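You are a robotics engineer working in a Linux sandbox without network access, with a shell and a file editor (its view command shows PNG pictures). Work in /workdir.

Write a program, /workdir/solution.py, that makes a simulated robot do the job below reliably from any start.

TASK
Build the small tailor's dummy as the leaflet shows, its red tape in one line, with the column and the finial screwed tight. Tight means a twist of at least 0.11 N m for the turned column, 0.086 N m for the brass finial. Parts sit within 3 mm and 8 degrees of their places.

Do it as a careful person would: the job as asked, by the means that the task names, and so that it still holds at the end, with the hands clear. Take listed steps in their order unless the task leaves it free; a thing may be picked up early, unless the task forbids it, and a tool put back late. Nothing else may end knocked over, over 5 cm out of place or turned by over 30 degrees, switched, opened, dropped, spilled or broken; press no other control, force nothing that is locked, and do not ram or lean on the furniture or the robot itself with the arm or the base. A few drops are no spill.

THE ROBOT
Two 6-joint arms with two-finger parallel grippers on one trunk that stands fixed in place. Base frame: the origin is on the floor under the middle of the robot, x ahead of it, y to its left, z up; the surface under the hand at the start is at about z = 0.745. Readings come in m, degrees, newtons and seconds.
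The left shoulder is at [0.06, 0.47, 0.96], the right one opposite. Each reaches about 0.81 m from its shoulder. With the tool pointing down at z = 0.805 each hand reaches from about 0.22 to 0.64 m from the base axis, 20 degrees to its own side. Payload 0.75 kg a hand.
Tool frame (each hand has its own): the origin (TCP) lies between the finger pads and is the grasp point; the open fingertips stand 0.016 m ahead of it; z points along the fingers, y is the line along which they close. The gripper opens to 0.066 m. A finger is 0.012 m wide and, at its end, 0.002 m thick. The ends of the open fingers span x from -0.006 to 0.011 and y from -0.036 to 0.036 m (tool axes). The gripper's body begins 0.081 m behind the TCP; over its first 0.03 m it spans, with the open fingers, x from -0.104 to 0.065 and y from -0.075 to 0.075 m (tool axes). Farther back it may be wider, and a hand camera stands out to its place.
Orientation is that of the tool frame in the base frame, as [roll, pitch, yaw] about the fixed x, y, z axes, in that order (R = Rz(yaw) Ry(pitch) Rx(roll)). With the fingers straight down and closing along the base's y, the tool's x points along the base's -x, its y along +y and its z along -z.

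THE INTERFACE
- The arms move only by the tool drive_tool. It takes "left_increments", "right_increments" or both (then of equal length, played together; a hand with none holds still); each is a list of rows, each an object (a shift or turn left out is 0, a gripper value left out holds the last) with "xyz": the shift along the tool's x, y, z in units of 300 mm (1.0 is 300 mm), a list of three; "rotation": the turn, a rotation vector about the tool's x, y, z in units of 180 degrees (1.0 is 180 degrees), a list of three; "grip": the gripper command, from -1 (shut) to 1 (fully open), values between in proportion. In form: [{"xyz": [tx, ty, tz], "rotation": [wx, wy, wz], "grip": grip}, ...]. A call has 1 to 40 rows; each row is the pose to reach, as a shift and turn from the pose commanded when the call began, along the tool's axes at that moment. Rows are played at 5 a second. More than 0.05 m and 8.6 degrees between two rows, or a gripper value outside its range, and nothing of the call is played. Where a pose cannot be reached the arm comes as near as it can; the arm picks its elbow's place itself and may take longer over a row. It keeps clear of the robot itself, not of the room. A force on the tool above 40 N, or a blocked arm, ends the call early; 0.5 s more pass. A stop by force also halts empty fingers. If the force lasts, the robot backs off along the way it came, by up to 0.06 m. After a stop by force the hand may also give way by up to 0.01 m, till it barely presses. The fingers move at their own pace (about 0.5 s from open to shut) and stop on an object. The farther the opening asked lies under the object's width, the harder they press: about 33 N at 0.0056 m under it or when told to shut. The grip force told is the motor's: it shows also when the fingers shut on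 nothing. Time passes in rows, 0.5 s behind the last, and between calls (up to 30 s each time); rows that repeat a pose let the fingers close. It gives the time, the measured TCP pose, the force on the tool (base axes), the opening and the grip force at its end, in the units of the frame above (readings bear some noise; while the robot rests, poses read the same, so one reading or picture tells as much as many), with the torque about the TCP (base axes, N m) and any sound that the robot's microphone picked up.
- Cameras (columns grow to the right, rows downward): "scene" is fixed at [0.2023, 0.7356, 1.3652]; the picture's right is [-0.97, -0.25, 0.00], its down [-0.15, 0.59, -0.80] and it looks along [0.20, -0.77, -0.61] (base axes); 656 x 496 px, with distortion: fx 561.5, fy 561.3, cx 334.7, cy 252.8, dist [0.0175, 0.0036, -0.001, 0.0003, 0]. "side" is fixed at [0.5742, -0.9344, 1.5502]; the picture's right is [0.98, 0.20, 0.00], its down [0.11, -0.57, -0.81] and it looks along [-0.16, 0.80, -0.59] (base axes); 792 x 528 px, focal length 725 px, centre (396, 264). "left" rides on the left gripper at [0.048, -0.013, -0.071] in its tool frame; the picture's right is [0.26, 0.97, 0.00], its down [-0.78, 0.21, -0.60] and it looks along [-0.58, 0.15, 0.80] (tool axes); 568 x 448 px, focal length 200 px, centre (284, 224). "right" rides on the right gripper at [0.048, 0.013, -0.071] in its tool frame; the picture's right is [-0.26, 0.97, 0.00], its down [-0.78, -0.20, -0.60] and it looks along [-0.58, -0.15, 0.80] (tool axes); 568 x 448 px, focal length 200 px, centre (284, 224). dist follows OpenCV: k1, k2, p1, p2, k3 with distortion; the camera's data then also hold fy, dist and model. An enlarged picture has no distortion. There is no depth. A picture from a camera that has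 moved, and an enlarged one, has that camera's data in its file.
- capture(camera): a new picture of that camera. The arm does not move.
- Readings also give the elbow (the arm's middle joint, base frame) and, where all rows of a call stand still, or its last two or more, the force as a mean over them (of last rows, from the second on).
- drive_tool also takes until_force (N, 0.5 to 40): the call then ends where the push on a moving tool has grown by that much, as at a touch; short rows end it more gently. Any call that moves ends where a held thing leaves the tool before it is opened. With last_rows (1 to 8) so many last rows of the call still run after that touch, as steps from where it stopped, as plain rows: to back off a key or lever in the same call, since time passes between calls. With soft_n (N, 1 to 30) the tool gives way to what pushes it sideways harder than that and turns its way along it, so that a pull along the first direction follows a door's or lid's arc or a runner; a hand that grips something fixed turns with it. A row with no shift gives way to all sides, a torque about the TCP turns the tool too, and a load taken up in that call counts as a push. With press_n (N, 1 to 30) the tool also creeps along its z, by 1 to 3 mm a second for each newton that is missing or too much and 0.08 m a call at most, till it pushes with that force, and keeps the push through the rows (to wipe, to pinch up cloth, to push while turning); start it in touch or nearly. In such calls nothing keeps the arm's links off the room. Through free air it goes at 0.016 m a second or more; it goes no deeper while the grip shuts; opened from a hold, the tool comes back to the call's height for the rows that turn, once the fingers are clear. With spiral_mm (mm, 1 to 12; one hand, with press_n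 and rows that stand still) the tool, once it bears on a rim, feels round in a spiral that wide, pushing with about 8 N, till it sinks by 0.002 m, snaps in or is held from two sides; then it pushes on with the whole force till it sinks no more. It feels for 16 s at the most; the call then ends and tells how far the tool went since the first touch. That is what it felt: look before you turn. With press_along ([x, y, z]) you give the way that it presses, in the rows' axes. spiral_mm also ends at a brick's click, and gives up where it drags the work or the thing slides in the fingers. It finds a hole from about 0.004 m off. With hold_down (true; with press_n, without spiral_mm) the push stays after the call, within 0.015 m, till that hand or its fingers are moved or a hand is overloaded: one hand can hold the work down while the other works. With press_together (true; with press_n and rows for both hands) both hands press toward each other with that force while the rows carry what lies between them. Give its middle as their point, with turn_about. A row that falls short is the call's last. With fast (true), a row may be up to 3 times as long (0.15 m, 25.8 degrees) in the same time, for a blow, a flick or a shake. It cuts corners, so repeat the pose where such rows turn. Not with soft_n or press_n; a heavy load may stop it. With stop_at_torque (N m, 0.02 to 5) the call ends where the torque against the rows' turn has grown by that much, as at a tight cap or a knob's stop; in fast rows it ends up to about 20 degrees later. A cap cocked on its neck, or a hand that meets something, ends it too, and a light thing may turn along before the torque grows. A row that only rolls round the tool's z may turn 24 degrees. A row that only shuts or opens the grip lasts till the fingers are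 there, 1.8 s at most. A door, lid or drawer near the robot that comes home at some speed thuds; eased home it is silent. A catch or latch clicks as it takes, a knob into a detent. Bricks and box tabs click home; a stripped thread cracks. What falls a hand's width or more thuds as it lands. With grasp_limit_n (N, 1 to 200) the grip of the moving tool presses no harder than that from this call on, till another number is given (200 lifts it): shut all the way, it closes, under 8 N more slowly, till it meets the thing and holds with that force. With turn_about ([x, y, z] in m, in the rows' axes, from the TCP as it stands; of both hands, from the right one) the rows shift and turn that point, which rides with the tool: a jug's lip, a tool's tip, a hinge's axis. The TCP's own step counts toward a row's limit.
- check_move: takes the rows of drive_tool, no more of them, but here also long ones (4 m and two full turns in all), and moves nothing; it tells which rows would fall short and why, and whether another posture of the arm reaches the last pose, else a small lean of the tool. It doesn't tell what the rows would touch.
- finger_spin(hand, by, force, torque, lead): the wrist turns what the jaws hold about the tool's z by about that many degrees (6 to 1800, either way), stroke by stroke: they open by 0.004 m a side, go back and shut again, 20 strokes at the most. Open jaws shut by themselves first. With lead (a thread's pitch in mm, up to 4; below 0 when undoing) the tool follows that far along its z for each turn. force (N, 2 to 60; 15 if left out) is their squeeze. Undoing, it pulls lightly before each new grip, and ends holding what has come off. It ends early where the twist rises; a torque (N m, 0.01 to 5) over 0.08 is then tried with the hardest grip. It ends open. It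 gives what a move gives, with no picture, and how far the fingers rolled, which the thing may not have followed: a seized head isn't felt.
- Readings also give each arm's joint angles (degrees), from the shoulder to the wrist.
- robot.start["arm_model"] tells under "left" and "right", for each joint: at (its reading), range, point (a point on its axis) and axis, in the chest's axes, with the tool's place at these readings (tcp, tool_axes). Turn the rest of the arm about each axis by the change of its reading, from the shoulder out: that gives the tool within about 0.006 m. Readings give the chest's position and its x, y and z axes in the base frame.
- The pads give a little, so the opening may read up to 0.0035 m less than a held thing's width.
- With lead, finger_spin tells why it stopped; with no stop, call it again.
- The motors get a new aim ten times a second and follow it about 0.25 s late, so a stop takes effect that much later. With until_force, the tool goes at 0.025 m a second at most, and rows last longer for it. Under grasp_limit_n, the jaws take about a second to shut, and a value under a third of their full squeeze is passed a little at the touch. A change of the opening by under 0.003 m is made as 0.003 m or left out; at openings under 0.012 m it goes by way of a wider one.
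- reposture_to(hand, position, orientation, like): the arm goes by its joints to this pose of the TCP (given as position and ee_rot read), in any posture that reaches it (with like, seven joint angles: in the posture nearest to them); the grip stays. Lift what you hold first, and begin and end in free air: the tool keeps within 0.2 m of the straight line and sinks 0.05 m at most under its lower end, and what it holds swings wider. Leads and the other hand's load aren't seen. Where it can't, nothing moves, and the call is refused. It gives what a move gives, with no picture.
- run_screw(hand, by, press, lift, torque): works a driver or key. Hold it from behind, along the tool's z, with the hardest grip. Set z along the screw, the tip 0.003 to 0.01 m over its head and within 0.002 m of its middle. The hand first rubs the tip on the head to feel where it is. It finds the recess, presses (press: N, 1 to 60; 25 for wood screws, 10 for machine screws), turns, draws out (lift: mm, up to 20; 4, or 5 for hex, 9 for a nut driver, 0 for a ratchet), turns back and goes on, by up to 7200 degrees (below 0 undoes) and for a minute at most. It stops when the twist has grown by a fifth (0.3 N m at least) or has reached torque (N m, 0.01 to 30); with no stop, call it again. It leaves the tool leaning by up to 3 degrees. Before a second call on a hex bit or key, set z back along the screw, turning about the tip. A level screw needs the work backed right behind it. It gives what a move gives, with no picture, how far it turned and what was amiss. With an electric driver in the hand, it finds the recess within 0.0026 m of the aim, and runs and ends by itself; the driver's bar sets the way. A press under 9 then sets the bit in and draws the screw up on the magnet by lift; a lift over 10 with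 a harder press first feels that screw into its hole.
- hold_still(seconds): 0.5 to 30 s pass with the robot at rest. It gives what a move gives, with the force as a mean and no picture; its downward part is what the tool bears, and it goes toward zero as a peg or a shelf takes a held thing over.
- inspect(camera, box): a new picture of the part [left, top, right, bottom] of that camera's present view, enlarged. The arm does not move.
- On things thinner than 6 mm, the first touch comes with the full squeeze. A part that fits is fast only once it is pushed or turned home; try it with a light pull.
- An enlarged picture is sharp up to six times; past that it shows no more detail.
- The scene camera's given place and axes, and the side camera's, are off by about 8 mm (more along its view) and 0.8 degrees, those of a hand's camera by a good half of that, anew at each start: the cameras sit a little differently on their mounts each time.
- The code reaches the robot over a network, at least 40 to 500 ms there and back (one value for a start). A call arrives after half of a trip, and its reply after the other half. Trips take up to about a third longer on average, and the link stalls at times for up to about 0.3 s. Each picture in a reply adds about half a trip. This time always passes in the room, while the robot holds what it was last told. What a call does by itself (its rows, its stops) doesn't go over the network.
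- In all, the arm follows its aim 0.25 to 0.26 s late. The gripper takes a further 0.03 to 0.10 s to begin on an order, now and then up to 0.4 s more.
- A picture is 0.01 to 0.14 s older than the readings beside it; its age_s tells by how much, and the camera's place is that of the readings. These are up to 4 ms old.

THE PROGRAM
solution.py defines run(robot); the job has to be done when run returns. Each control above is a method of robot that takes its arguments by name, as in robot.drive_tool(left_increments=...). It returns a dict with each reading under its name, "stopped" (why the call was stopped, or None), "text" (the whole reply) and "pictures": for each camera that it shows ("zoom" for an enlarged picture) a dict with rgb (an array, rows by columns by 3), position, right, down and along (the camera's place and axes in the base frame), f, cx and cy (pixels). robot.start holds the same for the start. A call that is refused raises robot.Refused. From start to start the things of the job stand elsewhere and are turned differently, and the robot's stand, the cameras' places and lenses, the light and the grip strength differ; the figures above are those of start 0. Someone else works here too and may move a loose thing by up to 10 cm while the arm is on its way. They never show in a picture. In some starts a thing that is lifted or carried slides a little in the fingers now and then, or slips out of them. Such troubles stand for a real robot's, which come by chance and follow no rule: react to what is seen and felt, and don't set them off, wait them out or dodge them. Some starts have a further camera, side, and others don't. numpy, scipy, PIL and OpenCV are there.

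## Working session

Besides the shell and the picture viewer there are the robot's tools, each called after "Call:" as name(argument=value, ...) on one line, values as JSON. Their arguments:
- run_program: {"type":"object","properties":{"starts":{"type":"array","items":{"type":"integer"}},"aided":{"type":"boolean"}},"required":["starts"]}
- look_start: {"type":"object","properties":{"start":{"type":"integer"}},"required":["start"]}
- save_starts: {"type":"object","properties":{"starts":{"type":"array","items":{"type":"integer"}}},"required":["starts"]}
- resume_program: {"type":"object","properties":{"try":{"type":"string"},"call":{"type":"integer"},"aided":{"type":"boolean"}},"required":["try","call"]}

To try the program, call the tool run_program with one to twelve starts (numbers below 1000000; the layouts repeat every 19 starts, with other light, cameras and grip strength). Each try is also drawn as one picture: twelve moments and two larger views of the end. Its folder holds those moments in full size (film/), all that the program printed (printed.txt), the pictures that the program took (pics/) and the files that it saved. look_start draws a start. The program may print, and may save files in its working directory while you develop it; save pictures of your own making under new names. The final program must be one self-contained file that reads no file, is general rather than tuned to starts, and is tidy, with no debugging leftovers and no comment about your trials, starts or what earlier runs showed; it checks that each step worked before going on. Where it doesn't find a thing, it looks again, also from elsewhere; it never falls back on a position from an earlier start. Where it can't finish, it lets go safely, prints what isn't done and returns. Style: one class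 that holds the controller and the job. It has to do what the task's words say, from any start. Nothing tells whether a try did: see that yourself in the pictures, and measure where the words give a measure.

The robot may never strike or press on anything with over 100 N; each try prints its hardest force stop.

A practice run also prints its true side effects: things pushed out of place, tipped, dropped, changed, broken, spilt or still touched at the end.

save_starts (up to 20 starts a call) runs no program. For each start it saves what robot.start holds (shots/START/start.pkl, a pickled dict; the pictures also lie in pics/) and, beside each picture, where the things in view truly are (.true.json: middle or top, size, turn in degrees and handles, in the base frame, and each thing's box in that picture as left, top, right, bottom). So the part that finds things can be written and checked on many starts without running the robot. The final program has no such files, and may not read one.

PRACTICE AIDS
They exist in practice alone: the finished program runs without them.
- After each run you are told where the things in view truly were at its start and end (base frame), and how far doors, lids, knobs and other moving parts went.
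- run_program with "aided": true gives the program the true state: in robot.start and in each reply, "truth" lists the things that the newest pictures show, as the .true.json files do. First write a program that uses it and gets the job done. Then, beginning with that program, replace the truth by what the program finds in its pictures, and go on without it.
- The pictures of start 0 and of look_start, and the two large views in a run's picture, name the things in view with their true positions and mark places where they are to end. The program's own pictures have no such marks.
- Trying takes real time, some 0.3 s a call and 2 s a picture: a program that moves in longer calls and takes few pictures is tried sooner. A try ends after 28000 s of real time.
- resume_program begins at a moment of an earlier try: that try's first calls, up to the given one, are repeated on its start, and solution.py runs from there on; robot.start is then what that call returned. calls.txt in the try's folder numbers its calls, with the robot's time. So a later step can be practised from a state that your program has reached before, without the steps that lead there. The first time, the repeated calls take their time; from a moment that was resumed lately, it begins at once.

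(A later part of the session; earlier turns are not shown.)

```bash
cd /workdir && cat src/h_build.py
```

```text
    # ---- building

    def headroom(self, name):
        """How far above its seat a part clears the dummy's top."""
        top = max(self.pose(part)[2, 3] + SHAPES[part].height for part in self.built)
        return top - self.seat(name)[2, 3]

    def misfit(self, name):
        """How far a part is beside and above its seat, how it leans and how its tape is turned."""
        pose = inverse(self.seat(name)) @ self.pose(name)
        turn = abs(heading(pose[:, 0])) if SHAPES[name].taped and name != 'hip' else 0
        return SimpleNamespace(offset=pose[:2, 3], aside=math.hypot(*pose[:2, 3]),
                               above=pose[2, 3], lean=lean(pose), turn=turn)

    def is_on_dummy(self, name):
        return name in self.parts() and self.misfit(name).aside < 4 * MM

    def is_seated(self, name):
        misfit = self.misfit(name)
        return (max(misfit.aside, misfit.above) < 2.8 * MM
                and max(misfit.lean, misfit.turn) < 6 * DEG)

    def mount(self, name, above, deviations):
        """Lets a part's frame ride on the dummy's axis, at a height above its seat."""
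        base, height = SEATS[name]
        yaw = heading((inverse(self.pose(base)) @ self.pose(name))[:, 0])
        self.attach(name, base, frame(rot_z(yaw), (0, 0, height * MM + above)), deviations)

    def look_at_top(self, name, cameras):
        """Measures what a part is to sit on, which may have been moved; tells if it was seen."""
        def top_is_seen():
            parts = sorted({SEATS[name][0], self.built[-1]})
            return any([self.look(part, cameras) for part in parts])

        self.loosen('foot', on_table(self.pose('foot'), 0.7, 0))
        if 'hip' in self.built:
            self.loosen('hip', spread(0.1, (0.3, 0.3, 2)))
        if top_is_seen():
            return True
        for slack in (4, 30):
            self.loosen('foot', on_table(self.pose('foot'), slack, 0))
            if self.look('foot', cameras):
                break
        return top_is_seen()

    def insert(self, hand, name, turn):
        """Lowers a held part onto its seat, or starts it on its thread."""
        cameras = [hand, OTHER[hand], *self.fixed_cameras]
        top, place, clear = self.built[-1], self.seat(name)[:3, 3], self.headroom(name)

        def over_seat(height, offset=(0, 0), yaw=0):
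            pose = self.seat(name) @ frame(rot_z(yaw), (*offset, height)) @ turn
            return self.tool_for(name, pose)

        def press(height, enough):
            """Heads for a height; a part that catches above another is centred and stirred."""
            self.creep(hand, over_seat(height))
            aim, angles = np.zeros(2), np.linspace(0, 4 * math.pi, 17)
            spiral = ([np.cos(angles), np.sin(angles)] * np.sin(angles / 4) ** 0.5).T
            yaws = 1.5 * DEG * np.sin(angles / 2)
            for radius in (0.8 * MM, 1.2 * MM, 1.8 * MM):
                misfit = self.misfit(name)
                if misfit.above < enough:
                    return True
                aim = np.clip(aim - 0.8 * misfit.offset, -3 * MM, 3 * MM)
                self.creep(hand, *[over_seat(height, aim + radius * step, yaw)
                                   for step, yaw in zip(spiral, yaws)], speed=0.005)
            return self.misfit(name).above < enough

        def start(thread):
            """Presses a part onto its thread and turns it about that, as far as the wrist goes."""
            height = thread.lead_in - 0.003
            press(height, thread.lead_in + 0.0012)
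            self.check_hold(hand, name, cameras)
            misfit = self.misfit(name)
            if misfit.above > thread.missed or misfit.aside > 3.5 * MM:
                return False
            self.taken_from = None
            angles = np.linspace(0, self.joints[hand][5] + STROKE, 30)
            self.creep(hand, *[over_seat(height - thread.pitch * angle / (2 * math.pi), yaw=-angle)
                               for angle in angles], speed=0.11)
            return True

        self.go(hand, over_seat(clear + 0.02))
        self.watch(OTHER[hand], [place, apply(self.pose(name), middle(name))])
        for _ in range(4):
            if not self.look_at_top(name, cameras):
                self.forget(top)
            if top in self.missing() or math.dist(place, self.seat(name)[:3, 3]) > 0.015:
                raise Trouble(f'the {top} is not where it was')
            seen = self.check_hold(hand, name, cameras)
            self.move(hand, over_seat(clear + 0.008), 0.03)
            if not (self.check_hold(hand, name, cameras) or seen):
                raise Trouble(f'the {name} cannot be made out in the fingers')
            self.move(hand, over_seat(clear + 0.005), 0.03)
            self.settle(hand, over_seat(clear + 0.002), 0.6 * MM)
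            if name in THREADS:
                if start(THREADS[name]):
                    return
            elif press(clear - 0.005, clear - 0.0025) and press(-0.003, 0.002):
                return
            rise = clear + 0.008 - self.misfit(name).above
            self.creep(hand, shift(z=rise) @ self.pose(hand), speed=0.03)
        raise Trouble(f'the {name} does not go on')

    def roll(self, hand, angle, sink):
        """Turns the tool clockwise about its own axis and lets it sink meanwhile."""
        count = math.ceil(abs(angle) / (8 * DEG))
        steps = [frame(rot_z(angle * part), (0, 0, sink * part))
                 for part in np.linspace(0, 1, count + 1)[1:]]
        stopped = self.play(hand, [self.command[hand] @ step for step in steps])
        if stopped:
            raise Trouble(f'the {hand} wrist was stopped: {stopped}')

    def twist(self, hand, readings):
        """The torque against a clockwise turn of the tool, as a mean of fresh readings."""
        torques = [self.reply[hand + '_ft_torque']]
        for _ in range(readings - 1):
            torques.append(self.call('hold_still', seconds=0.5)[hand + '_ft_torque'])
        return -np.mean(torques, 0) @ self.offset[hand][:3, 2]

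    def regrip(self, name):
        """Winds the open hand back and takes the screwed part again."""
        for _ in range(2):
            tools = [self.pose(name) @ grasp.tool for grasp in grasps(name, self.pose(name), [0])]
            tool = min(tools, key=lambda tool: abs(self.joints_for(BUILDER, tool)[5] - STROKE))
            if abs(self.joints_for(BUILDER, tool)[5] - self.joints[BUILDER][5]) > 1:
                self.move_joints(BUILDER, [self.joints_for(BUILDER, tool)], 0.11)
                self.loosen(name, spread(0.7, 0.2))
                self.look(name, [BUILDER, *self.fixed_cameras])
        self.settle(BUILDER, tool, 0.6 * MM)
        self.grip(BUILDER, 0)
        if abs(self.gap(BUILDER) - HOLDS[name][2] * MM) > 3 * MM:
            self.forget(name)
            raise Trouble(f'the {name} has come off its thread')

    def steady(self):
        """Takes hold of the shoulder block, as the body would else turn with the finial."""
        def tool(short):
            pose = self.pose('shoulder')
            way = pose[:3, 0] * np.sign(pose[:3, 0] @ (pose[:3, 3] - SHOULDER[HELPER]))
            axes = rot_z(heading(way)) @ rot_y(-math.pi / 2) @ DOWN
            return frame(axes, apply(pose, [0, 0, 0.018])) @ shift(z=-0.005 - short)

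        self.grip(HELPER, FULL_GAP)
        self.go(HELPER, tool(0.1))
        self.loosen('hip', spread(0.1, (0.3, 0.3, 3)))
        for short in (0.06, 0):
            for name in ('shoulder', 'chest'):
                self.look(name, [HELPER, *self.fixed_cameras])
            self.move(HELPER, tool(short), 0.04)
        self.settle(HELPER, tool(0))
        self.grip(HELPER, 0, force=15)
        if not 0.034 < self.gap(HELPER) < 0.056:
            raise Trouble('the helping hand has no hold of the body')
        self.creep(HELPER, shift(z=-0.002) @ self.pose(HELPER))
        self.loosen('hip', spread(0.2, (0.7, 0.7, 2)))

    def stroke(self, name, idle):
        """Turns a part as far as the wrist goes; tells if the twist got well over tight."""
        thread, start, step = THREADS[name], self.joints[BUILDER][5], 16 * DEG
        height, rises = np.clip(self.misfit(name).above, 0, thread.lead_in), [0] * 3
        while self.joints[BUILDER][5] > -STROKE:
            self.roll(BUILDER, step, thread.pitch * step / (2 * math.pi))
            idle.append(self.twist(BUILDER, 1))
            rise = idle[-1] - np.median(idle)
            if rise > 0.04:
                rise = self.twist(BUILDER, 4) - np.median(idle)
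            rises.append(rise)
            if rise > 1.5 * thread.tight + 0.015 or np.mean(rises[-4:]) > 1.3 * thread.tight:
                return True
            step = (4 if rise > 0.04 else 16) * DEG
        sunk = thread.pitch * (start - self.joints[BUILDER][5]) / (2 * math.pi)
        self.mount(name, max(height - sunk, 0), spread((0.2, 0.2, 0.5), 0.3))
        return False

    def screw(self, name):
        """Screws a part tight that has been started on its thread."""
        idle = [0.05, 0.05]
        height = np.clip(self.misfit(name).above, 0, THREADS[name].lead_in)
        self.mount(name, height, spread(0.5, 0.5))
        for count in range(14):
            self.grip(BUILDER, HOLDS[name][2] * MM + 0.016)
            if name == 'finial' and count == 0:
                self.steady()
            self.regrip(name)
            if self.stroke(name, idle):
                break
        else:
            raise Trouble(f'the {name} does not get tight')
        if name == 'finial':
            self.roll(BUILDER, -NECK_PLAY, 0)

    def verify(self, name):
        """Measures a part that was fitted; tells if it sits right."""
        cameras = [*SIDE, *self.fixed_cameras]
        self.look_at_top(name, cameras)
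        for slack in (1, 4, 8):
            self.loosen(name, spread(slack, 1.5 * slack))
            if self.look(name, cameras):
                return self.is_seated(name)
        self.forget(name)
        raise Trouble(f'the {name} did not stay on')

    def examine(self, name):
        """Looks closely at a part that was found on the dummy; tells if it sits right."""
        self.look_for_tape(name)
        for hand in SIDE:
            self.park(OTHER[hand])
            if self.watch(hand, [apply(self.pose(name), middle(name))]):
                break
        return self.verify(name) and self.tape_known(name)

    def add(self, name):
        """Fits the next part, or goes on from where an earlier attempt has left it."""
        self.hunt(name)
        on_dummy = self.is_on_dummy(name)
        begun = on_dummy and name in THREADS
        if begun or not on_dummy or not self.examine(name):
            plan = self.plan_fit(name) if begun else self.prepare(name)
            if plan is None:
                self.find_afresh(name)
                raise Trouble(f'no hand can fit the {name} from where it is')
            grasp, turn = plan
            if begun:
                self.take_hold(name, grasp)
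            else:
                self.pick(name, grasp)
                self.insert(grasp.hand, name, turn)
            if name in THREADS:
                self.screw(name)
            self.mount(name, 0, spread(1, 1))
            self.let_go(grasp.hand)
            if name == 'finial':
                self.grip(HELPER, FULL_GAP)
                self.move(HELPER, self.pose(HELPER) @ shift(z=-0.1))
            if not self.verify(name):
                raise Trouble(f'the {name} does not sit right')
        self.mount(name, 0, spread((0.35, 0.35, 0.2), (0.2, 0.2, 1)))
        self.built.append(name)

    def build(self):
        if not self.surveyed:
            self.survey()
        self.keep_track()
        if not self.built or len(self.built) == 1 and not self.is_on_dummy('column'):
            self.place_foot()
            for name in ORDER[1:]:
                if not self.is_on_dummy(name):
                    self.prepare(name)
        for name in ORDER[len(self.built):]:
            self.keep_track()
            self.add(name)

    def put_back(self, hand):
        """Returns a part that a hand still carries to where it came from."""
        for name in [name for name in self.parts() if self.parent[name] == hand]:
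            if self.gap(hand) < 2 * MM:
                self.forget(name)
            elif self.taken_from is None:
                self.hand_over(name, None, spread(2, 2))
            else:
                self.creep(hand, shift(z=LIFT) @ self.pose(hand), speed=0.03)
                self.put(hand, name, self.taken_from)

    def withdraw(self, hand):
        """Opens a hand that is near something and draws it back."""
        for name in [name for name in self.parts() if self.parent[name] == hand]:
            self.forget(name)
        for _ in range(2):
            room = self.clearance(hand, self.joints[hand], self.gap(hand), self.surroundings(hand),
                                  other_arm=False)
            if room < 0.012 or self.pose(hand)[2, 3] < TABLE_Z + 0.07:
                self.let_go(hand)

    def clear_hands(self):
        """Empties both hands and takes them out of the way, as far as that can be done."""
        steps = (self.put_back, self.put_back, self.withdraw, self.park, self.park)
        for step, hand in itertools.product(steps, SIDE):
            with contextlib.suppress(Trouble):
                step(hand)

    def look_over(self):
        """Measures the finished body once more; gives the parts that are seen to sit wrong."""
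        wrong = []
        for name in ORDER[ORDER.index('hip'):]:
            self.loosen(name, spread(0.5, 1))
            if self.look(name, self.fixed_cameras) and not self.is_seated(name):
                wrong.append(name)
        return wrong

    def run(self):
        record = 0
        while len(self.built) < len(ORDER) and self.setbacks < 16:
            try:
                self.build()
            except Trouble as trouble:
                print(f'Trouble with {len(self.built)} parts fitted: {trouble}.')
                self.setbacks = 1 if len(self.built) > record else self.setbacks + 1
                record = max(record, len(self.built))
            self.clear_hands()
        left = ORDER[len(self.built):] or self.look_over()
        print('Not fitted right: ' + ', '.join(left) + '.' if left else 'The dummy is built.')


def run(robot):
    DummyBuilder(robot).run()
```

```bash
cd /workdir && cat src/a_geometry.py src/d_motion.py
```

```text
"""Builds the small tailor's dummy from the parts that lie on the table.

Outlines of the parts, fitted to camera pictures, feed one Kalman filter that
holds the poses of the parts and the errors of the cameras and arms. One hand
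builds; the other fetches far parts, watches the joints and steadies the work.
Lengths are in metres and angles in radians unless a comment says otherwise.
"""
import contextlib
import itertools
import math
from types import SimpleNamespace

import cv2
import numpy as np
from scipy.spatial import cKDTree
from scipy.spatial.transform import Rotation

MM, DEG = 1e-3, math.pi / 180
TABLE_Z = 0.745


# ---------------------------------------------------------------- rigid motions

def rot_x(angle):
    c, s = math.cos(angle), math.sin(angle)
    return np.array([[1, 0, 0], [0, c, -s], [0, s, c]])


def rot_y(angle):
    c, s = math.cos(angle), math.sin(angle)
    return np.array([[c, 0, s], [0, 1, 0], [-s, 0, c]])


def rot_z(angle):
    c, s = math.cos(angle), math.sin(angle)
    return np.array([[c, -s, 0], [s, c, 0], [0, 0, 1]])


def frame(rotation=None, position=(0, 0, 0)):
    pose = np.eye(4)
    if rotation is not None:
        pose[:3, :3] = rotation
    pose[:3, 3] = position
    return pose


def shift(x=0.0, y=0.0, z=0.0):
    return frame(position=(x, y, z))


def inverse(pose):
    return frame(pose[:3, :3].T, -pose[:3, :3].T @ pose[:3, 3])


def from_vector(vector):
    """The pose for a shift and a rotation vector."""
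    return frame(cv2.Rodrigues(np.array(vector[3:], float))[0], vector[:3])


def to_vector(pose):
    return np.concatenate([pose[:3, 3], Rotation.from_matrix(pose[:3, :3]).as_rotvec()])


def between(start, end):
    """Shift and rotation vector from one pose to another, in the axes of the first."""
    return to_vector(inverse(start) @ end)


def apply(pose, points):
    return np.asarray(points) @ pose[:3, :3].T + pose[:3, 3]


def unit(vectors):
    return vectors / (np.linalg.norm(vectors, axis=-1, keepdims=True) + 1e-12)


def circle(count):
    """Level unit vectors, evenly spread."""
    return np.array([rot_z(2 * math.pi * k / count)[:, 0] for k in range(count)])


def wrap(angle):
    return (angle + math.pi) % (2 * math.pi) - math.pi


def heading(vector):
    return math.atan2(vector[1], vector[0])


def lean(pose):
    """The angle between a pose's z axis and the vertical."""
    return math.acos(np.clip(pose[2, 2], -1, 1))


def spread(shifts, turns):
    """Six standard deviations from shifts in mm and turns in degrees."""
    return np.concatenate([np.broadcast_to(shifts, 3) * MM, np.broadcast_to(turns, 3) * DEG])


# ------------------------------------------------------------------------- arms

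SIDE = {'left': 1, 'right': -1}
OTHER = {'left': 'right', 'right': 'left'}
SHOULDER = {hand: np.array([0.06, 0.47 * side, 0.96]) for hand, side in SIDE.items()}
UPPER_ARM, FOREARM, WRIST_TO_TCP = np.array([0.06, 0, 0.3]), 0.3, 0.1997
FLANGE = np.array([[0.0, 0, 1], [0, 1, 0], [-1, 0, 0]])
DOWN = np.diag([-1.0, 1, -1])
JOINT_RANGE = np.array([[-170, -95, 24, -82, -98, -168], [170, 66, 160, 82, 120, 168]]) * DEG
DECK_EDGE = np.array([0.172, 0.833])
ARM_BALLS = 8
WRIST_BEND = 12 * DEG
FULL_GAP, TIP = 0.066, 0.016


def arm_chain(hand, joints):
    """The tool pose, and a point on and the direction of every joint's axis."""
    side, shoulder = SIDE[hand], SHOULDER[hand]
    waist = rot_z(-side * joints[0])
    upper = waist @ rot_y(joints[1])
    fore = upper @ rot_y(joints[2] - math.pi / 2)
    rolled = fore @ rot_x(-side * joints[3])
    bent = rolled @ rot_y(joints[4])
    elbow = shoulder + upper @ UPPER_ARM
    wrist = elbow + fore[:, 0] * FOREARM
    tool = frame(bent @ rot_x(-side * joints[5]) @ FLANGE, wrist + bent[:, 0] * WRIST_TO_TCP)
    points = [shoulder, shoulder, elbow, wrist, wrist, wrist]
    axes = [-side * waist[:, 2], waist[:, 1], waist[:, 1],
            -side * fore[:, 0], rolled[:, 1], -side * bent[:, 0]]
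    return tool, points, axes


def forward(hand, joints):
    return arm_chain(hand, joints)[0]


def solve_arm(hand, tool):
    """The joints for a tool pose; an arm that is too short points toward it."""
    side, axes = SIDE[hand], tool[:3, :3] @ FLANGE.T
    wrist = tool[:3, 3] - axes[:, 0] * WRIST_TO_TCP - SHOULDER[hand]
    upper, crank = np.linalg.norm(UPPER_ARM), math.atan2(UPPER_ARM[0], UPPER_ARM[2])
    cosine = (wrist @ wrist - upper ** 2 - FOREARM ** 2) / (2 * upper * FOREARM)
    bend = math.acos(np.clip(cosine, -1, 1))
    pitch = (math.atan2(math.hypot(*wrist[:2]), wrist[2]) - crank
             - math.atan2(FOREARM * math.sin(bend), upper + FOREARM * math.cos(bend)))
    rest = (rot_z(heading(wrist)) @ rot_y(pitch + bend + crank - math.pi / 2)).T @ axes
    sign = 1 if rest[2, 0] <= 0 else -1
    return np.array([-side * heading(wrist), pitch, bend + crank,
                     -side * math.atan2(sign * rest[1, 0], -sign * rest[2, 0]),
                     sign * math.acos(np.clip(rest[0, 0], -1, 1)),
                     -side * math.atan2(sign * rest[0, 1], sign * rest[0, 2])])


def in_range(joints):
    """Whether a posture keeps off the joints' stops and off the straight wrist."""
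    return bool(np.all((joints > JOINT_RANGE[0]) & (joints < JOINT_RANGE[1]))
                and abs(joints[4]) > WRIST_BEND)


def gravity_torques(hand, joints):
    tool, points, axes = arm_chain(hand, joints)
    shoulder, elbow, wrist = points[1:4]
    links = [(0.8, (shoulder + elbow) / 2, 2), (0.75, (elbow + wrist) / 2, 4),
             (0.9, (wrist + tool[:3, 3]) / 2, 6)]
    torques = np.zeros(6)
    for mass, centre, carriers in links:
        for j in range(carriers):
            arm = centre - points[j]
            torques[j] += 9.81 * mass * (axes[j][1] * arm[0] - axes[j][0] * arm[1])
    return torques


def joint_lag(hand, joints, direction):
    """How far sag and friction keep joints from their command when they last moved so."""
    load = gravity_torques(hand, joints)
    sag = np.array([0, 0.15, 0.15, 0.5, 0.5, 0]) * load
    friction = np.array([0.3, 0.15, 0.3, 0.2, 0.2, 0.3]) + 0.075 * abs(load)
    return (sag - direction * friction) * DEG


def hand_spheres(gap):
    """Centres and radii of balls that cover the gripper, in the tool frame."""
    half = gap / MM / 2
    finger = [(2, 3, 11, 7), (2, 5, 0, 11), (1, 9, -15, 14), (0, 14, -35, 19), (0, 20, -60, 24)]
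    balls = [(x, side * (half + y), z, r) for x, y, z, r in finger for side in (-1, 1)]
    balls += [(x, 0, -108, 32) for x in (-76, -40, 36)] + [(0, y, -108, 38) for y in (-46, 46)]
    balls += [(48, 0, -80, 28), (0, 0, -150, 52), (0, 0, -200, 48)]
    balls = np.array(balls) * MM
    return balls[:, :3], balls[:, 3]


def clears_table(tool):
    centres, radii = hand_spheres(0)
    return (apply(tool, centres)[:, 2] - radii)[radii > 0.02].min() > TABLE_Z + 5 * MM


def arm_spheres(hand, joints, gap):
    """The tool pose, and balls that cover the gripper and then the arm, in the base frame."""
    tool, points, _ = arm_chain(hand, joints)
    centres, radii = hand_spheres(gap)
    links = np.vstack([np.linspace(points[1], points[2], 5)[2:],
                       np.linspace(points[2], points[3], 7)[1:-1]])
    return tool, np.vstack([apply(tool, centres), links]), np.append(radii, [0.045] * ARM_BALLS)


def behind_balls(points, eye, centres, radii):
    """Which points some balls hide from an eye."""
    rays, offsets = points - eye, centres - eye
    nearest = unit(rays) @ offsets.T
    along = np.clip(nearest, 0, np.linalg.norm(rays, axis=1, keepdims=True))
    beyond = np.sum(offsets ** 2, 1) - radii ** 2
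    return np.any((beyond + along * (along - 2 * nearest) < 0) & (beyond > 0), 1)


def behind_deck(points, eye):
    """Which points the robot's deck hides from an eye above it."""
    rays, depth = eye - points, DECK_EDGE[1] - points[:, 2]
    crossing = points[:, 0] + rays[:, 0] * depth / np.maximum(rays[:, 2], 1e-3)
    return (depth > 0) & (rays[:, 2] > depth) & (crossing < DECK_EDGE[0])


def robot_distance(hand, points):
    """How far points are from the robot's deck and from the base of an arm."""
    deck = np.linalg.norm(np.maximum(points[:, [0, 2]] - DECK_EDGE, 0), axis=1)
    offsets = points - SHOULDER[hand]
    base = np.hypot(np.linalg.norm(offsets[:, :2], axis=1), np.maximum(offsets[:, 2], 0))
    return np.minimum(deck - 0.005, base - 0.1)


    # ---- moving

    def joints_for(self, hand, tool):
        """The joint readings at which the tool truly has this pose."""
        errors = self.state[self.slot[hand + ' arm']]
        flex = from_vector(self.state[self.slot[hand]])
        return solve_arm(hand, shift(*-errors[6:]) @ tool @ inverse(flex)) - errors[:6]

    def true_arm(self, hand, joints, gap):
        errors = self.state[self.slot[hand + ' arm']]
        tool, centres, radii = arm_spheres(hand, joints + errors[:6], gap)
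        return shift(*errors[6:]) @ tool, centres + errors[6:], radii

    def lag(self, hand, joints, direction):
        back, forth = self.extra_lag[hand]
        return (joint_lag(hand, joints, direction)
                + (back * (1 - direction) + forth * (1 + direction)) / 2)

    def reposture(self, hand, joints):
        """Goes to a posture close by, by the joints; that also makes the command known again."""
        joints = joints - self.lag(hand, joints, 0)
        command = forward(hand, joints)
        angles = Rotation.from_matrix(command[:3, :3]).as_euler('xyz', degrees=True)
        try:
            self.call('reposture_to', hand=hand, position=command[:3, 3].tolist(),
                      orientation=angles.tolist(), like=np.insert(joints / DEG, 2, 0).tolist())
            self.command[hand] = command
        except Trouble:
            if self.command[hand] is None:
                raise

    def play(self, hand, commands, **options):
        """Drives through commanded poses; gives the reason if that was stopped."""
        way = between(self.command[hand], commands[0])
        count = math.ceil(max(np.linalg.norm(way[:3]) / 0.035, np.linalg.norm(way[3:]) / 0.145))
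        lead_in = [self.command[hand] @ from_vector(way * i / count) for i in range(1, count)]
        commands = lead_in + commands
        while commands:
            rows = []
            for command in commands[:40]:
                way = between(self.command[hand], command) / np.repeat([0.3, math.pi], 3)
                if np.linalg.norm(way[:3]) > 1 or np.linalg.norm(way[3:]) > 0.9:
                    break
                rows.append({'xyz': way[:3].tolist(), 'rotation': way[3:].tolist()})
            reply = self.call('drive_tool', **{hand + '_increments': rows}, **options)
            stopped = reply['stopped'] or ('out of reach' in reply['text'] and 'out of reach')
            self.command[hand], commands = commands[len(rows) - 1], commands[len(rows):]
            if stopped:
                joints = self.joints[hand]
                self.command[hand] = forward(hand, joints - self.lag(hand, joints, 0))
                return stopped
        return None

    def follow(self, hand, path, speed, **options):
        """Moves along joint values, smoothly and with sag and friction allowed for."""
        start = self.joints[hand]
        path = np.array([start, *path])
        path = np.concatenate([np.linspace(a, b, 8, endpoint=False) for a, b in zip(path, path[1:])]
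                              + [path[-1:]])
        tools = [forward(hand, joints) for joints in path]
        ways = np.array([between(a, b) for a, b in zip(tools, tools[1:])])
        shifts, turns = np.linalg.norm(ways.reshape(-1, 2, 3), axis=2).T
        times = np.cumsum([0, *np.maximum(shifts / speed, turns / min(5 * speed, 0.55))])
        count = math.ceil(times[-1] * 5) + 2
        pace = np.minimum(np.minimum(np.arange(count), np.arange(count)[::-1]) + 1, 3)
        moments = np.cumsum(pace) / pace.sum() * times[-1]
        commands, anchor, direction = [], start.copy(), np.zeros(6)
        for joints in np.column_stack([np.interp(moments, times, column) for column in path.T]):
            moving = abs(joints - anchor) > 0.04 * DEG
            direction[moving], anchor[moving] = np.sign(joints - anchor)[moving], joints[moving]
            commands.append(forward(hand, joints - self.lag(hand, joints, direction)))
        stopped = self.play(hand, commands, **options)
        return stopped, direction

    def move_joints(self, hand, path, speed):
        """Follows a path through free air and learns from where the joints come to rest."""
        stopped, direction = self.follow(hand, path, speed)
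        if stopped:
            raise Trouble(f'the {hand} arm was stopped: {stopped}')
        miss = np.clip(self.joints[hand] - path[-1], -DEG, DEG) * (not self.touches(hand))
        for j in np.nonzero(direction)[0]:
            self.extra_lag[hand][int(direction[j] > 0), j] += 0.6 * miss[j]

    def straight_path(self, hand, tool):
        start = self.pose(hand)
        way = between(start, tool)
        count = math.ceil(np.linalg.norm(way[:3]) / 0.015 + np.linalg.norm(way[3:]) / 0.1 + 0.01)
        path = [self.joints_for(hand, start @ from_vector(way * (i + 1) / count))
                for i in range(count)]
        if abs(np.diff([self.joints[hand], *path], axis=0)).max() > 1.5:
            raise Trouble(f'the {hand} wrist would have to flip over')
        return path

    def move(self, hand, tool, speed=0.06):
        self.move_joints(hand, self.straight_path(hand, tool), speed)

    def creep(self, hand, *tools, speed=0.012):
        """Moves through poses that something may keep the tool from reaching."""
        path = self.straight_path(hand, tools[0])
        path += [self.joints_for(hand, tool) for tool in tools[1:]]
        stopped, _ = self.follow(hand, path, speed)
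        if stopped:
            raise Trouble(f'the {hand} arm was stopped: {stopped}')

    def settle(self, hand, tool, tolerance=0.7 * MM):
        """Brings the tool to a pose that is close by, as exactly as it goes without pushing."""
        for _ in range(6):
            if np.linalg.norm((self.pose(hand) - tool)[:3, 3] * [1, 1, 0.7]) < tolerance:
                return
            self.move(hand, tool, 0.03)
            if self.touches(hand):
                self.creep(hand, self.pose(hand))
                return

    def grip(self, hand, gap, force=200):
        rows = [{'grip': float(np.clip(2 * gap / FULL_GAP - 1, -1, 1))}] * 3
        self.call('drive_tool', **{hand + '_increments': rows}, grasp_limit_n=force)
```

```bash
cd /workdir && cat src/e_travel.py src/e_tsearch.py
```

```text
    # ---- keeping clear

    def carrier(self, name):
        """The hand that a part moves with, if any."""
        root = self.chain(name)[-1]
        return root if root in SIDE else None

    def surroundings(self, hand, ignore=(), extra=()):
        """What a hand has to keep clear of, and the points of what it carries."""
        clouds, load = [self.leaflet, *extra], [np.zeros((0, 3))]
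        for name in self.parts():
            points = apply(self.pose(name), self.cloud[name])
            if name in ignore:
                continue
            if self.carrier(name) == hand:
                load.append(apply(inverse(self.pose(hand)), points[::4]))
            else:
                clouds.append(points)
        other = OTHER[hand]
        return SimpleNamespace(tree=cKDTree(np.vstack(clouds)), load=np.vstack(load),
                               other=self.true_arm(other, self.joints[other], self.gap(other))[1:])

    def clearance(self, hand, joints, gap, around, other_arm=True):
        """The least distance of an arm and its load from the things around."""
        tool, centres, radii = self.true_arm(hand, joints, gap)
        body = radii > 0.02
        least = (centres[body, 2] - radii[body]).min() - TABLE_Z
        least = min(least, (robot_distance(hand, centres) - radii)[:-ARM_BALLS].min())
        centres = np.vstack([centres, apply(tool, around.load)])
        radii = np.append(radii, np.zeros(len(around.load)))
        room = around.tree.query(centres, distance_upper_bound=0.1)[0] - radii
        least = min(least, (room - 0.006 * (radii > 0.02)).min())
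        if other_arm:
            apart = np.linalg.norm(centres[:, None] - around.other[0], axis=2)
            least = min(least, (apart - radii[:, None] - around.other[1]).min() - 0.015)
        return least

    def raised(self, hand, joints, height, radius):
        """The posture lifted to a height, and drawn in to a radius or as far as reach demands."""
        tool = forward(hand, joints)
        tool[2, 3] = max(tool[2, 3], height)
        outward = unit(np.append(tool[:2, 3] - SHOULDER[hand][:2], 0))
        tool[:3, 3] -= outward * max(outward @ (tool[:3, 3] - SHOULDER[hand]) - radius, 0)
        for _ in range(30):
            raised = solve_arm(hand, tool)
            if abs(raised - joints)[3] > math.pi / 2:
                raised[3:] = joints[3:]
            if in_range(raised):
                return raised
            tool[:3, 3] -= outward * 0.01
        return None

    def route(self, hand, goal):
        """A low but clear path to a posture, or None."""
        around, gap, start = self.surroundings(hand), self.gap(hand), self.joints[hand]
        ends = [self.clearance(hand, joints, gap, around) for joints in (start, goal)]
        floor = min(forward(hand, joints)[2, 3] for joints in (start, goal)) - 5 * MM

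        def clear(a, b):
            count = int(abs(b - a)[:5].max() / 0.04 + abs(b - a)[5] / 0.2) + 2
            for joints in np.linspace(a, b, count):
                need = min(margin, *(end - 2 * MM + 0.03 * abs(joints - posture).max()
                                   for end, posture in zip(ends, (start, goal))))
                if (self.clearance(hand, joints, gap, around) < need
                        or forward(hand, joints)[2, 3] < floor):
                    return False
            return True

        heights = np.roll(np.arange(0.81, 1.21, 0.03), 0 if len(around.load) else -2)
        for margin, radius, height in itertools.product((0.02, 0.008), (1, 0.36, 0.26), heights):
            path = [self.raised(hand, joints, height, radius) for joints in (start, goal)] + [goal]
            if all(joints is not None for joints in path) and all(map(clear, [start, *path], path)):
                return path
        return None

    def travel(self, hand, goal):
        """Goes to a posture by a clear path."""
        if not in_range(goal):
            raise Trouble(f'the {hand} arm cannot reach where it should')
        start = self.joints[hand].copy()
        if abs(start[4]) < WRIST_BEND / 2:
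            start[3:] = goal[3], math.copysign(WRIST_BEND, goal[4]), start[5] + start[3] - goal[3]
        self.reposture(hand, start)
        path = self.route(hand, goal)
        if path is None:
            raise Trouble(f'no clear way for the {hand} arm')
        self.move_joints(hand, path, 0.14)

    def go(self, hand, tool):
        self.travel(hand, self.joints_for(hand, tool))

    def park(self, hand):
        goal = solve_arm(hand, frame(DOWN, SHOULDER[hand] + [0.27, 0.02 * SIDE[hand], 0.02]))
        if abs(goal - self.joints[hand]).max() > 0.1:
            self.travel(hand, goal)

    def watch(self, hand, points, distance=0.22, slope=36 * DEG, way=None):
        """Points a hand's camera at some points, if possible along a heading; tells if it could."""
        points, around = np.array(points), self.surroundings(hand)
        target = points.mean(0)
        turns = np.linspace(-1.6, 1.6, 9) if way is None else np.linspace(-0.8, 0.8, 5)
        way = heading(target - SHOULDER[hand]) if way is None else way
        options = itertools.product(turns, (0, 0.25, 0.5), (0, 0.25, -0.2, -0.4), (0.15, 0.55, 0.9))
        options = sorted(options, key=lambda option: np.abs(option) @ [1, 1.5, 2, 0.6])
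        for turn, farther, steeper, aside in options:
            sight = rot_z(way + turn) @ rot_y(slope + steeper)
            eye = target - sight[:, 0] * distance * (1 + farther)
            axes = sight @ rot_y(-math.pi / 2) @ DOWN @ rot_x(0.14 * SIDE[hand]) @ rot_y(aside)
            tool = frame(axes, eye - axes @ self.offset[hand + ' camera'][:3, 3])
            joints = self.joints_for(hand, tool)
            if (in_range(joints) and apply(tool, [0, 0, -WRIST_TO_TCP])[0] > 0
                    and not behind_balls(points, eye, *around.other).any()
                    and self.clearance(hand, joints, FULL_GAP, around) > 0.03
                    and self.route(hand, joints) is not None):
                self.travel(hand, joints)
                self.grip(hand, FULL_GAP)
                return True
        return False

    # ---- finding the parts

    def missing(self):
        return [name for name in SHAPES if name not in self.parent]

    def loose_parts(self):
        return [name for name in self.parts() if name not in self.built and not self.carrier(name)]

    def open_ground(self):
        """The places where a missing part may be; one that has fallen may lie on the foot."""
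        places = TABLE.copy()
        for name in [name for name in self.parts() if self.parent[name] is None]:
            centre, radius = apply(self.pose(name), middle(name)), SHAPES[name].rings[:, 2].max()
            apart = np.linalg.norm(places[:, :2] - centre[:2], axis=1)
            if name == 'foot' and self.surveyed:
                places[:, 2] = np.interp(apart, [0.017, radius, radius + 0.01], [0.022, 0.01, 0])
                radius = 0.02
            places = places[apart > radius + 5 * MM]
        return places

    def find(self, view, name, angles):
        """Searches a whole picture for a part, on the ground or on the dummy."""
        candidates = []
        if self.built and name == ORDER[len(self.built)]:
            candidates = [[self.seat(name)], [self.seat(name) @ shift(z=self.headroom(name))]]
        candidates += sightings(view, self.pose(view.eye), name, angles,
                                self.open_ground(), self.hider(view.eye))
        for poses in candidates:
            points = np.vstack([apply(pose, self.cloud[name]) for pose in poses])
            close = self.close_up(view.camera, points, 8 * MM)
            if close is not None and self.recognise(close, name, poses):
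                self.look(name, [camera for camera in self.fixed_cameras if camera != view.camera])
                return

    def recognise(self, view, name, poses):
        """Takes a part into the filter if a close look shows it near one of some poses."""
        def match(pose):
            raised = pose[2, 3] > laid(name, pose[:3, :3])[2, 3] + 3 * MM
            self.attach(name, None, pose, spread(4, 8) if raised else on_table(pose, 25, 8))
            fit = self.fit(view, name, 6 * MM) if self.in_sight(view.camera, name) > 0.7 else None
            return 0 if fit is None else fit.merit

        oval = SHAPES[name].tenon is not None
        if SHAPES[name].taped:
            self.tape[name] = np.zeros(2 if oval else 72)
        if oval:
            poses = poses + [pose @ frame(rot_z(math.pi)) for pose in poses]
        if match(max(poses, key=match)) and self.measure(view, name, 6 * MM, count=28, share=0.65):
            return True
        del self.parent[name]
        return False

    def search(self, cameras):
        """Looks for the missing parts; at first the column lies and the others stand."""
        for camera in cameras:
            view = self.view(camera) if self.missing() else None
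            for name in sorted(self.missing(), key=extent, reverse=True):
                usual = FALLEN[name] if name == 'column' else [0]
                self.find(view, name, [0, *FALLEN[name]] if self.surveyed else usual)

    def survey(self):
        """Gauges the hands and their cameras, and finds the parts and the leaflet."""
        stands = np.array([frame(rot_z(turn), (x, y, TABLE_Z)) for x, y, turn in itertools.product(
            np.arange(0.5, 0.72, 0.005), np.arange(-0.1, 0.45, 0.01), np.arange(-0.3, 0.31, 0.04))])
        votes = np.zeros(len(stands))
        for hand in SIDE:
            self.reposture(hand, self.joints[hand])
            for gap in (0.02, FULL_GAP):
                self.grip(hand, gap)
                self.gauge_camera(hand)
        self.search(self.fixed_cameras)
        for hand, x, y in SURVEY:
            self.park(OTHER[hand])
            self.watch(hand, [(x, y, TABLE_Z)], 0.32, 60 * DEG)
            self.gauge_camera(hand)
            apart = {name: math.dist(self.pose(name)[:2, 3], (x, y)) for name in self.parts()}
            for name in sorted(apart, key=apart.get)[:4]:
                self.look(name, [hand])
            self.search([hand, *self.fixed_cameras])
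            for camera in (hand, 'scene'):
                view = self.view(camera)
                votes += leaflet_votes(view, self.pose(view.eye), stands)
        self.leaflet, self.surveyed = apply(stands[np.argmax(votes)], BOARD), True

    def keep_track(self):
        """Checks that the loose parts are where they were, and finds those that are not."""
        view, in_place = self.view('scene'), np.zeros((1, 3))
        for name in self.loose_parts():
            if (self.in_sight('scene', name) > 0.9
                    and likeness(view, self.pose(view.eye), name, self.pose(name), in_place) < 0.2
                    and not self.look(name, self.fixed_cameras)):
                self.forget(name)
        self.search([*self.fixed_cameras, *SIDE])

    def hunt(self, name):
        """Looks for a missing part where it last was, on the dummy, and all over the table."""
        stops = []
        if name in self.last_seen:
            stops += [(hand, (*self.last_seen[name], TABLE_Z)) for hand in SIDE]
        if self.built and name == ORDER[len(self.built)]:
            stops += [(hand, apply(self.seat(name), middle(name))) for hand in SIDE]
        stops += [(hand, (x, y, TABLE_Z)) for hand, x, y in SURVEY + OUTSKIRTS]
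        for (distance, slope), (hand, point) in itertools.product([(0.3, 60), (0.24, 42)], stops):
            if name in self.parts():
                return
            self.park(OTHER[hand])
            way = heading(point - SHOULDER[hand]) + self.random.uniform(-0.8, 0.8)
            if self.watch(hand, [point], distance, slope * DEG, way):
                self.search([hand, *self.fixed_cameras])
        if name in self.missing():
            raise Trouble(f'the {name} is nowhere to be seen')

    def find_afresh(self, name):
        """Gives up what is believed of a part, and looks for it from close by."""
        if name in self.parts():
            self.forget(name)
        self.hunt(name)

    def look_for_tape(self, name):
        """Looks at a part from more sides until it is clear where its tape is."""
        start = heading(self.pose(name)[:, 1])
        turns = (0, 2.1, -2.1, 1, -1, math.pi) if SHAPES[name].tenon is None else (0, math.pi)
        for turn, hand in itertools.product(turns, SIDE):
            if self.tape_known(name):
                return
            self.park(OTHER[hand])
            if self.watch(hand, [apply(self.pose(name), middle(name))], 0.2, way=start + turn):
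                self.look(name, [hand, *self.fixed_cameras])
```

```bash
cd /workdir && sed -n 1,230p src/b_vision.py
```

```text
# ------------------------------------------------------------------------ parts

CLOTH, WOOD, LINEN, RED, BRASS, BROWN, STEEL, BLACK, GREEN, BLUE = range(10)
UNLIKE, BORE = -1, -2


def shape(rings, tenon=None, hollow=False):
    """A part as a stack of elliptic rings about the dummy's axis, its tape toward -y.

    A ring is its height, half length, half width and middle in y (mm), and the
    material up to the next ring. A tenon is its half length, half width and height.
    """
    rings = np.array(rings, float)
    sizes, materials = rings[:, :4] * MM, rings[:-1, 4].astype(int)
    tenon = None if tenon is None else np.array(tenon) * MM
    top = sizes[:, 0].max()
    return SimpleNamespace(rings=sizes, materials=materials, tenon=tenon, hollow=hollow,
                           taped=LINEN in materials, radius=sizes[:, 1].max(), top=top,
                           height=top + (0 if tenon is None else tenon[2]))


def turned(rings, hollow=False):
    return shape([(z, r, r, 0, material) for z, r, material in rings], hollow=hollow)


SHAPES = {
    'foot': turned([(0, 0, BLACK), (0, 65.3, BLACK), (8.2, 66, BLACK), (10.4, 64.9, BLACK),
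                    (22.2, 17, BLACK), (22.2, 4, STEEL), (28.5, 4, STEEL), (29.8, 3.2, STEEL),
                    (29.8, 0, STEEL)]),
    'column': turned([(0, 0, BROWN), (0, 16.8, BROWN), (12.4, 16.7, BROWN), (17.8, 11, BROWN),
                      (31.8, 13.4, BROWN), (47, 10.4, BROWN), (55, 14.9, BROWN), (55, 4.5, STEEL),
                      (78.5, 4.5, STEEL), (80, 3.3, STEEL), (80, 0, STEEL)]),
    'collar': turned([(0, 5.1, BRASS), (0, 21.1, BRASS), (10, 21, BRASS), (10, 5.1, BRASS),
                      (6, 5.1, BRASS)], hollow=True),
    'hip': shape([(0, 0, 0, 0, WOOD), (0, 42.4, 26.5, 1, LINEN), (9, 43.5, 27.3, 1, LINEN),
                  (18.1, 43.6, 27.7, 1, BLACK), (21.4, 43.6, 27.6, 1, LINEN),
                  (30, 42.5, 26.9, 1, LINEN), (38, 40.3, 26.2, 1, LINEN),
                  (45, 38.5, 25, 1, WOOD), (45, 0, 0, 0, WOOD)], tenon=(12, 6.5, 10)),
    'waist': shape([(0, 0, 0, 0, WOOD), (0, 38.5, 25, 1, LINEN), (8, 36, 24.1, 0.7, LINEN),
                    (16, 32.9, 22.8, 0.3, LINEN), (21.2, 32.4, 22.3, 0.1, GREEN),
                    (24.6, 32.2, 22.2, -0.1, LINEN), (33, 32.7, 22.9, -0.7, LINEN),
                    (40, 34, 23.5, -1, WOOD), (40, 0, 0, 0, WOOD)], tenon=(12, 6.5, 10)),
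    'chest': shape([(0, 0, 0, 0, WOOD), (0, 34, 23.5, -1, LINEN), (10, 36, 24.4, -1.3, LINEN),
                    (20.2, 38.9, 27.7, -3, BLUE), (23.5, 39.4, 27.7, -3, LINEN),
                    (31, 40.1, 27.5, -2.8, LINEN), (37, 41, 27, -2, WOOD), (37, 0, 0, 0, WOOD)],
                   tenon=(12, 6.5, 10)),
    'shoulder': shape([(0, 0, 0, 0, WOOD), (0, 41, 27, -2, LINEN), (8, 43.5, 25.2, -1.2, LINEN),
                       (16, 45.6, 22.1, -0.2, LINEN), (24, 45.3, 19.1, 0.6, LINEN),
                       (28, 45, 17.7, 0.9, LINEN), (30, 42.9, 17.3, 0.8, LINEN),
                       (34, 34.5, 16.6, 0.8, LINEN), (39, 22.7, 15.8, 0.5, LINEN),
                       (43, 16.4, 15, 0, WOOD), (43, 0, 0, 0, WOOD)], tenon=(7, 4.5, 10)),
    'neck': shape([(0, 0, 0, 0, WOOD), (0, 16.5, 15, 0, LINEN), (7, 14.9, 14.4, 0, LINEN),
                   (14, 14.1, 14.1, 0, LINEN), (22, 13.9, 13.9, 0, WOOD), (22, 2.9, 2.9, 0, STEEL),
                   (36.8, 2.9, 2.9, 0, STEEL), (38, 2, 2, 0, STEEL), (38, 0, 0, 0, STEEL)]),
    'disc': turned([(0, 3.3, BROWN), (0, 15.4, BROWN), (9.5, 15.2, BROWN), (9.5, 3.3, BROWN),
                    (6, 3.3, BROWN)], hollow=True),
    'finial': turned([(0, 0, BRASS), (0, 9.1, BRASS), (4.8, 9.1, BRASS), (8, 11.9, BRASS),
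                      (17.5, 11.9, BRASS), (22, 9.6, BRASS), (26, 6.6, BRASS), (29, 1.5, BRASS),
                      (29, 0, BRASS)]),
}
ORDER = list(SHAPES)
# What each part is mounted on, and how many mm above that part's underside it sits.
SEATS = {'column': ('foot', 22.2), 'collar': ('column', 55), 'hip': ('column', 65),
         'waist': ('hip', 45), 'chest': ('waist', 40), 'shoulder': ('chest', 37),
         'neck': ('shoulder', 43), 'disc': ('neck', 22), 'finial': ('neck', 31.5)}
# The threads: how far above its seat a part rests before it is turned, above which height
# it has missed the thread, the pitch, and the twist that counts as tight (N m).
THREADS = {
    'column': SimpleNamespace(lead_in=5 * MM, missed=6.2 * MM, pitch=1.25 * MM, tight=0.11),
    'finial': SimpleNamespace(lead_in=5.3 * MM, missed=7.6 * MM, pitch=1.0 * MM, tight=0.086)}
# The angles, in degrees about x, at which a part can come to rest when it falls over.
FALLEN = {'foot': [], 'column': [93], 'collar': [90], 'hip': [94, 151, 180],
          'waist': [92, 149, 180], 'chest': [73, -84, 155, 180], 'shoulder': [106],
          'neck': [93], 'disc': [90], 'finial': [90, 117, 180]}
# The parts that look much alike however they rest, and which of their turns are compared.
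AMBIGUOUS = {'collar': slice(12), 'disc': slice(12), 'finial': slice(0, 24, 2)}
# The leaflet's board, from the middle of its lower edge: it leans away along x.
BOARD = np.array([(0.134 * up, y, 0.265 * up) for up in np.linspace(0, 1, 30)
                  for y in np.linspace(-0.21, 0.21, 43)])
TAPE_HALF_WIDTH = 1.8 * MM


def middle(name):
    return np.array([0, 0, SHAPES[name].height / 2])


def extent(name):
    """The radius of a ball about a part's middle that holds it."""
    rings = SHAPES[name].rings
    return np.hypot(rings[:, 0] - SHAPES[name].height / 2, rings[:, 1]).max()


def surface(rings, band, part, angle):
    """Points part way up a band between two rings, with the ways round and up."""
    rise = rings[band + 1] - rings[band]
    z, a, b, y = np.moveaxis(rings[band] + rise * part[..., None], -1, 0)
    dz, da, db, dy = np.moveaxis(rise, -1, 0)
    c, s = np.cos(angle), np.sin(angle)
    return (np.stack([a * c, y + b * s, z], -1),
            unit(np.stack([-(a + 1e-6) * s, (b + 1e-6) * c, 0 * z], -1)),
            unit(np.stack([da * c, dy + db * s, dz], -1)))


def facing(rings, band, part, angle, eye):
    points, around, up = surface(rings, *np.broadcast_arrays(band, part, angle))
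    return np.sum(unit(np.cross(around, up)) * unit(eye - points), -1)


def skin(name, step):
    """Points all over a part, about a step apart, with their normals and materials."""
    part, rows = SHAPES[name], []
    for band, (low, high) in enumerate(zip(part.rings, part.rings[1:])):
        levels = math.ceil(np.linalg.norm((high - low)[:2]) / step)
        for level in (np.arange(levels) + 0.5) / levels:
            count = math.ceil(math.pi * (low + (high - low) * level)[1:3].sum() / step)
            rows += [(band, level, 2 * math.pi * i / count) for i in range(count)]
    band, level, angle = np.array(rows).T
    points, around, up = surface(part.rings, band.astype(int), level, angle)
    return points, unit(np.cross(around, up)), part.materials[band.astype(int)]


def laid(name, axes):
    """The pose in which a part with these axes touches the table, its middle over the origin."""
    part, (u, v, w) = SHAPES[name], axes[2]
    z, a, b, y = part.rings.T
    lowest = (z * w + y * v - np.hypot(a * u, b * v)).min()
    if part.tenon is not None:
        lowest = min(lowest, part.height * w - part.tenon[:2] @ np.abs([u, v]))
    return frame(axes, [*-axes[:2] @ middle(name), TABLE_Z - lowest])


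def resting_poses(name, angle):
    """The ways in which a part can rest on the table when it is tipped by so many degrees."""
    count = 24 if angle % 180 else 1 if SHAPES[name].tenon is None else 12
    return [laid(name, rot_z(k * math.pi / 12) @ rot_x(angle * DEG)) for k in range(count)]


def safe_lean(name):
    """How far a part may lean when it is let go, and still be sure to come to stand."""
    return 0.55 * math.atan2(SHAPES[name].rings[1, 2], 0.45 * SHAPES[name].height)


def upright(pose):
    return lean(pose) < 20 * DEG


def upside_down(pose):
    return lean(pose) > 135 * DEG


def on_table(pose, slide, turn):
    """The deviations of a resting part that may have slid (mm) and turned (degrees)."""
    if upright(pose):
        return spread((slide, slide, 0.1), (0.2, 0.2, turn))
    return spread(np.hypot(slide * np.linalg.norm(pose[:2, :3], axis=0), 0.7), max(turn, 3))


def contains(name, points, margin=0.3 * MM):
    part = SHAPES[name]
    rings = part.rings[1:3] if part.hollow else part.rings[1:-1]
    x, y, z = np.moveaxis(points, -1, 0)
    heights = rings[:, 0] + np.arange(len(rings)) * 1e-7
    a, b, offset = (np.interp(z, heights, rings[:, i]) for i in (1, 2, 3))
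    inside = (x / (a - margin)) ** 2 + ((y - offset) / (b - margin)) ** 2 < 1
    inside &= (z > margin) & (z < part.top - margin)
    if part.tenon is not None:
        a, b, height = part.tenon + MM
        inside |= (abs(x) < a) & (abs(y) < b) & (z > part.top) & (z < part.top + height)
    return inside


def hidden_by(name, points, eye):
    """Which points a part hides from an eye, all in that part's frame."""
    radius, rays = extent(name) + 5 * MM, unit(eye - points)
    closest = np.sum((middle(name) - points) * rays, -1)
    near = np.linalg.norm(points + rays * closest[:, None] - middle(name), axis=1) < radius
    near &= (closest > -radius) & (closest < np.linalg.norm(eye - points, axis=1))
    steps = np.append(np.arange(1, 12, 1.5) * MM, np.arange(12 * MM, 2 * radius, 3 * MM))
    march = np.maximum(closest[near] - radius, 0)[:, None] + steps
    near[near] = contains(name, points[near, None] + rays[near, None] * march[..., None]).any(1)
    return near


def part_outline(name, eye, step):
    """The edges that a part shows to an eye.

    Each row is a point, the way along the edge, the way to its inner side, and the
    materials on the inner and the outer side.
    """
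    part, rows = SHAPES[name], []
    rings, materials = part.rings, part.materials

    def add(band, level, angle, upright, side, inner, outer):
        band, level, angle = np.broadcast_arrays(band, level, angle)
        points, around, up = surface(rings, band, level, angle)
        across = (np.cross(around, up) if outer == UNLIKE else around) if upright else up
        rows.append(np.column_stack([points, up if upright else around, across * side,
                                     np.tile([inner, outer], (len(points), 1))]))

    def round_ring(k):
        count = int(np.clip(math.pi * rings[k, 1:3].sum() / step, 10, 90))
        return (np.arange(count) + 0.5) * 2 * math.pi / count

    for k in range(1, len(materials) - part.hollow):
        angle = round_ring(k)
        below, above = facing(rings, k - 1, 1.0, angle, eye), facing(rings, k, 0.0, angle, eye)
        both = angle[(below > 0.1) & (above > 0.1)]
        before, after = rings[k] - rings[k - 1], rings[k + 1] - rings[k]
        if materials[k] != materials[k - 1]:
            add(k, 0.0, both, False, 1, materials[k], materials[k - 1])
        if before[1] * after[0] > before[0] * after[1]:
            add(k, 0.0, angle[(below <= 0) & (above > 0)], False, 1, materials[k], UNLIKE)
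            add(k - 1, 1.0, angle[(below > 0) & (above <= 0)], False, -1, materials[k - 1], UNLIKE)
    for band, level, side in [(0, 0.0, 1), (2, 1.0, -1)] if part.hollow else []:
        angle = round_ring(0)
        seen = facing(rings, band, level, angle, eye) > 0.1
        add(band, level, angle[seen], False, side, materials[band], BORE)
    grid = np.linspace(0, 2 * math.pi, 49)
    for k, rise in enumerate(np.diff(rings, axis=0)):
        if rise[0] < 0.3 * MM:
            continue
        count = max(1, round(math.hypot(rise[0], rise[1]) / step))
        level = (np.arange(count) + 0.5) / count
        front = facing(rings, k, level[:, None], grid, eye)
        i, j = np.nonzero(front[:, :-1] * front[:, 1:] < 0)
        angle = grid[j] + grid[1] * front[i, j] / (front[i, j] - front[i, j + 1])
        add(k, level[i], angle, True, -1, materials[k], UNLIKE)
        for side in (-1, 1) if materials[k] == LINEN else ():
            angle = side * TAPE_HALF_WIDTH / (rings[k, 1] + rise[1] * level) - math.pi / 2
            seen = facing(rings, k, level, angle, eye) > 0.25
```

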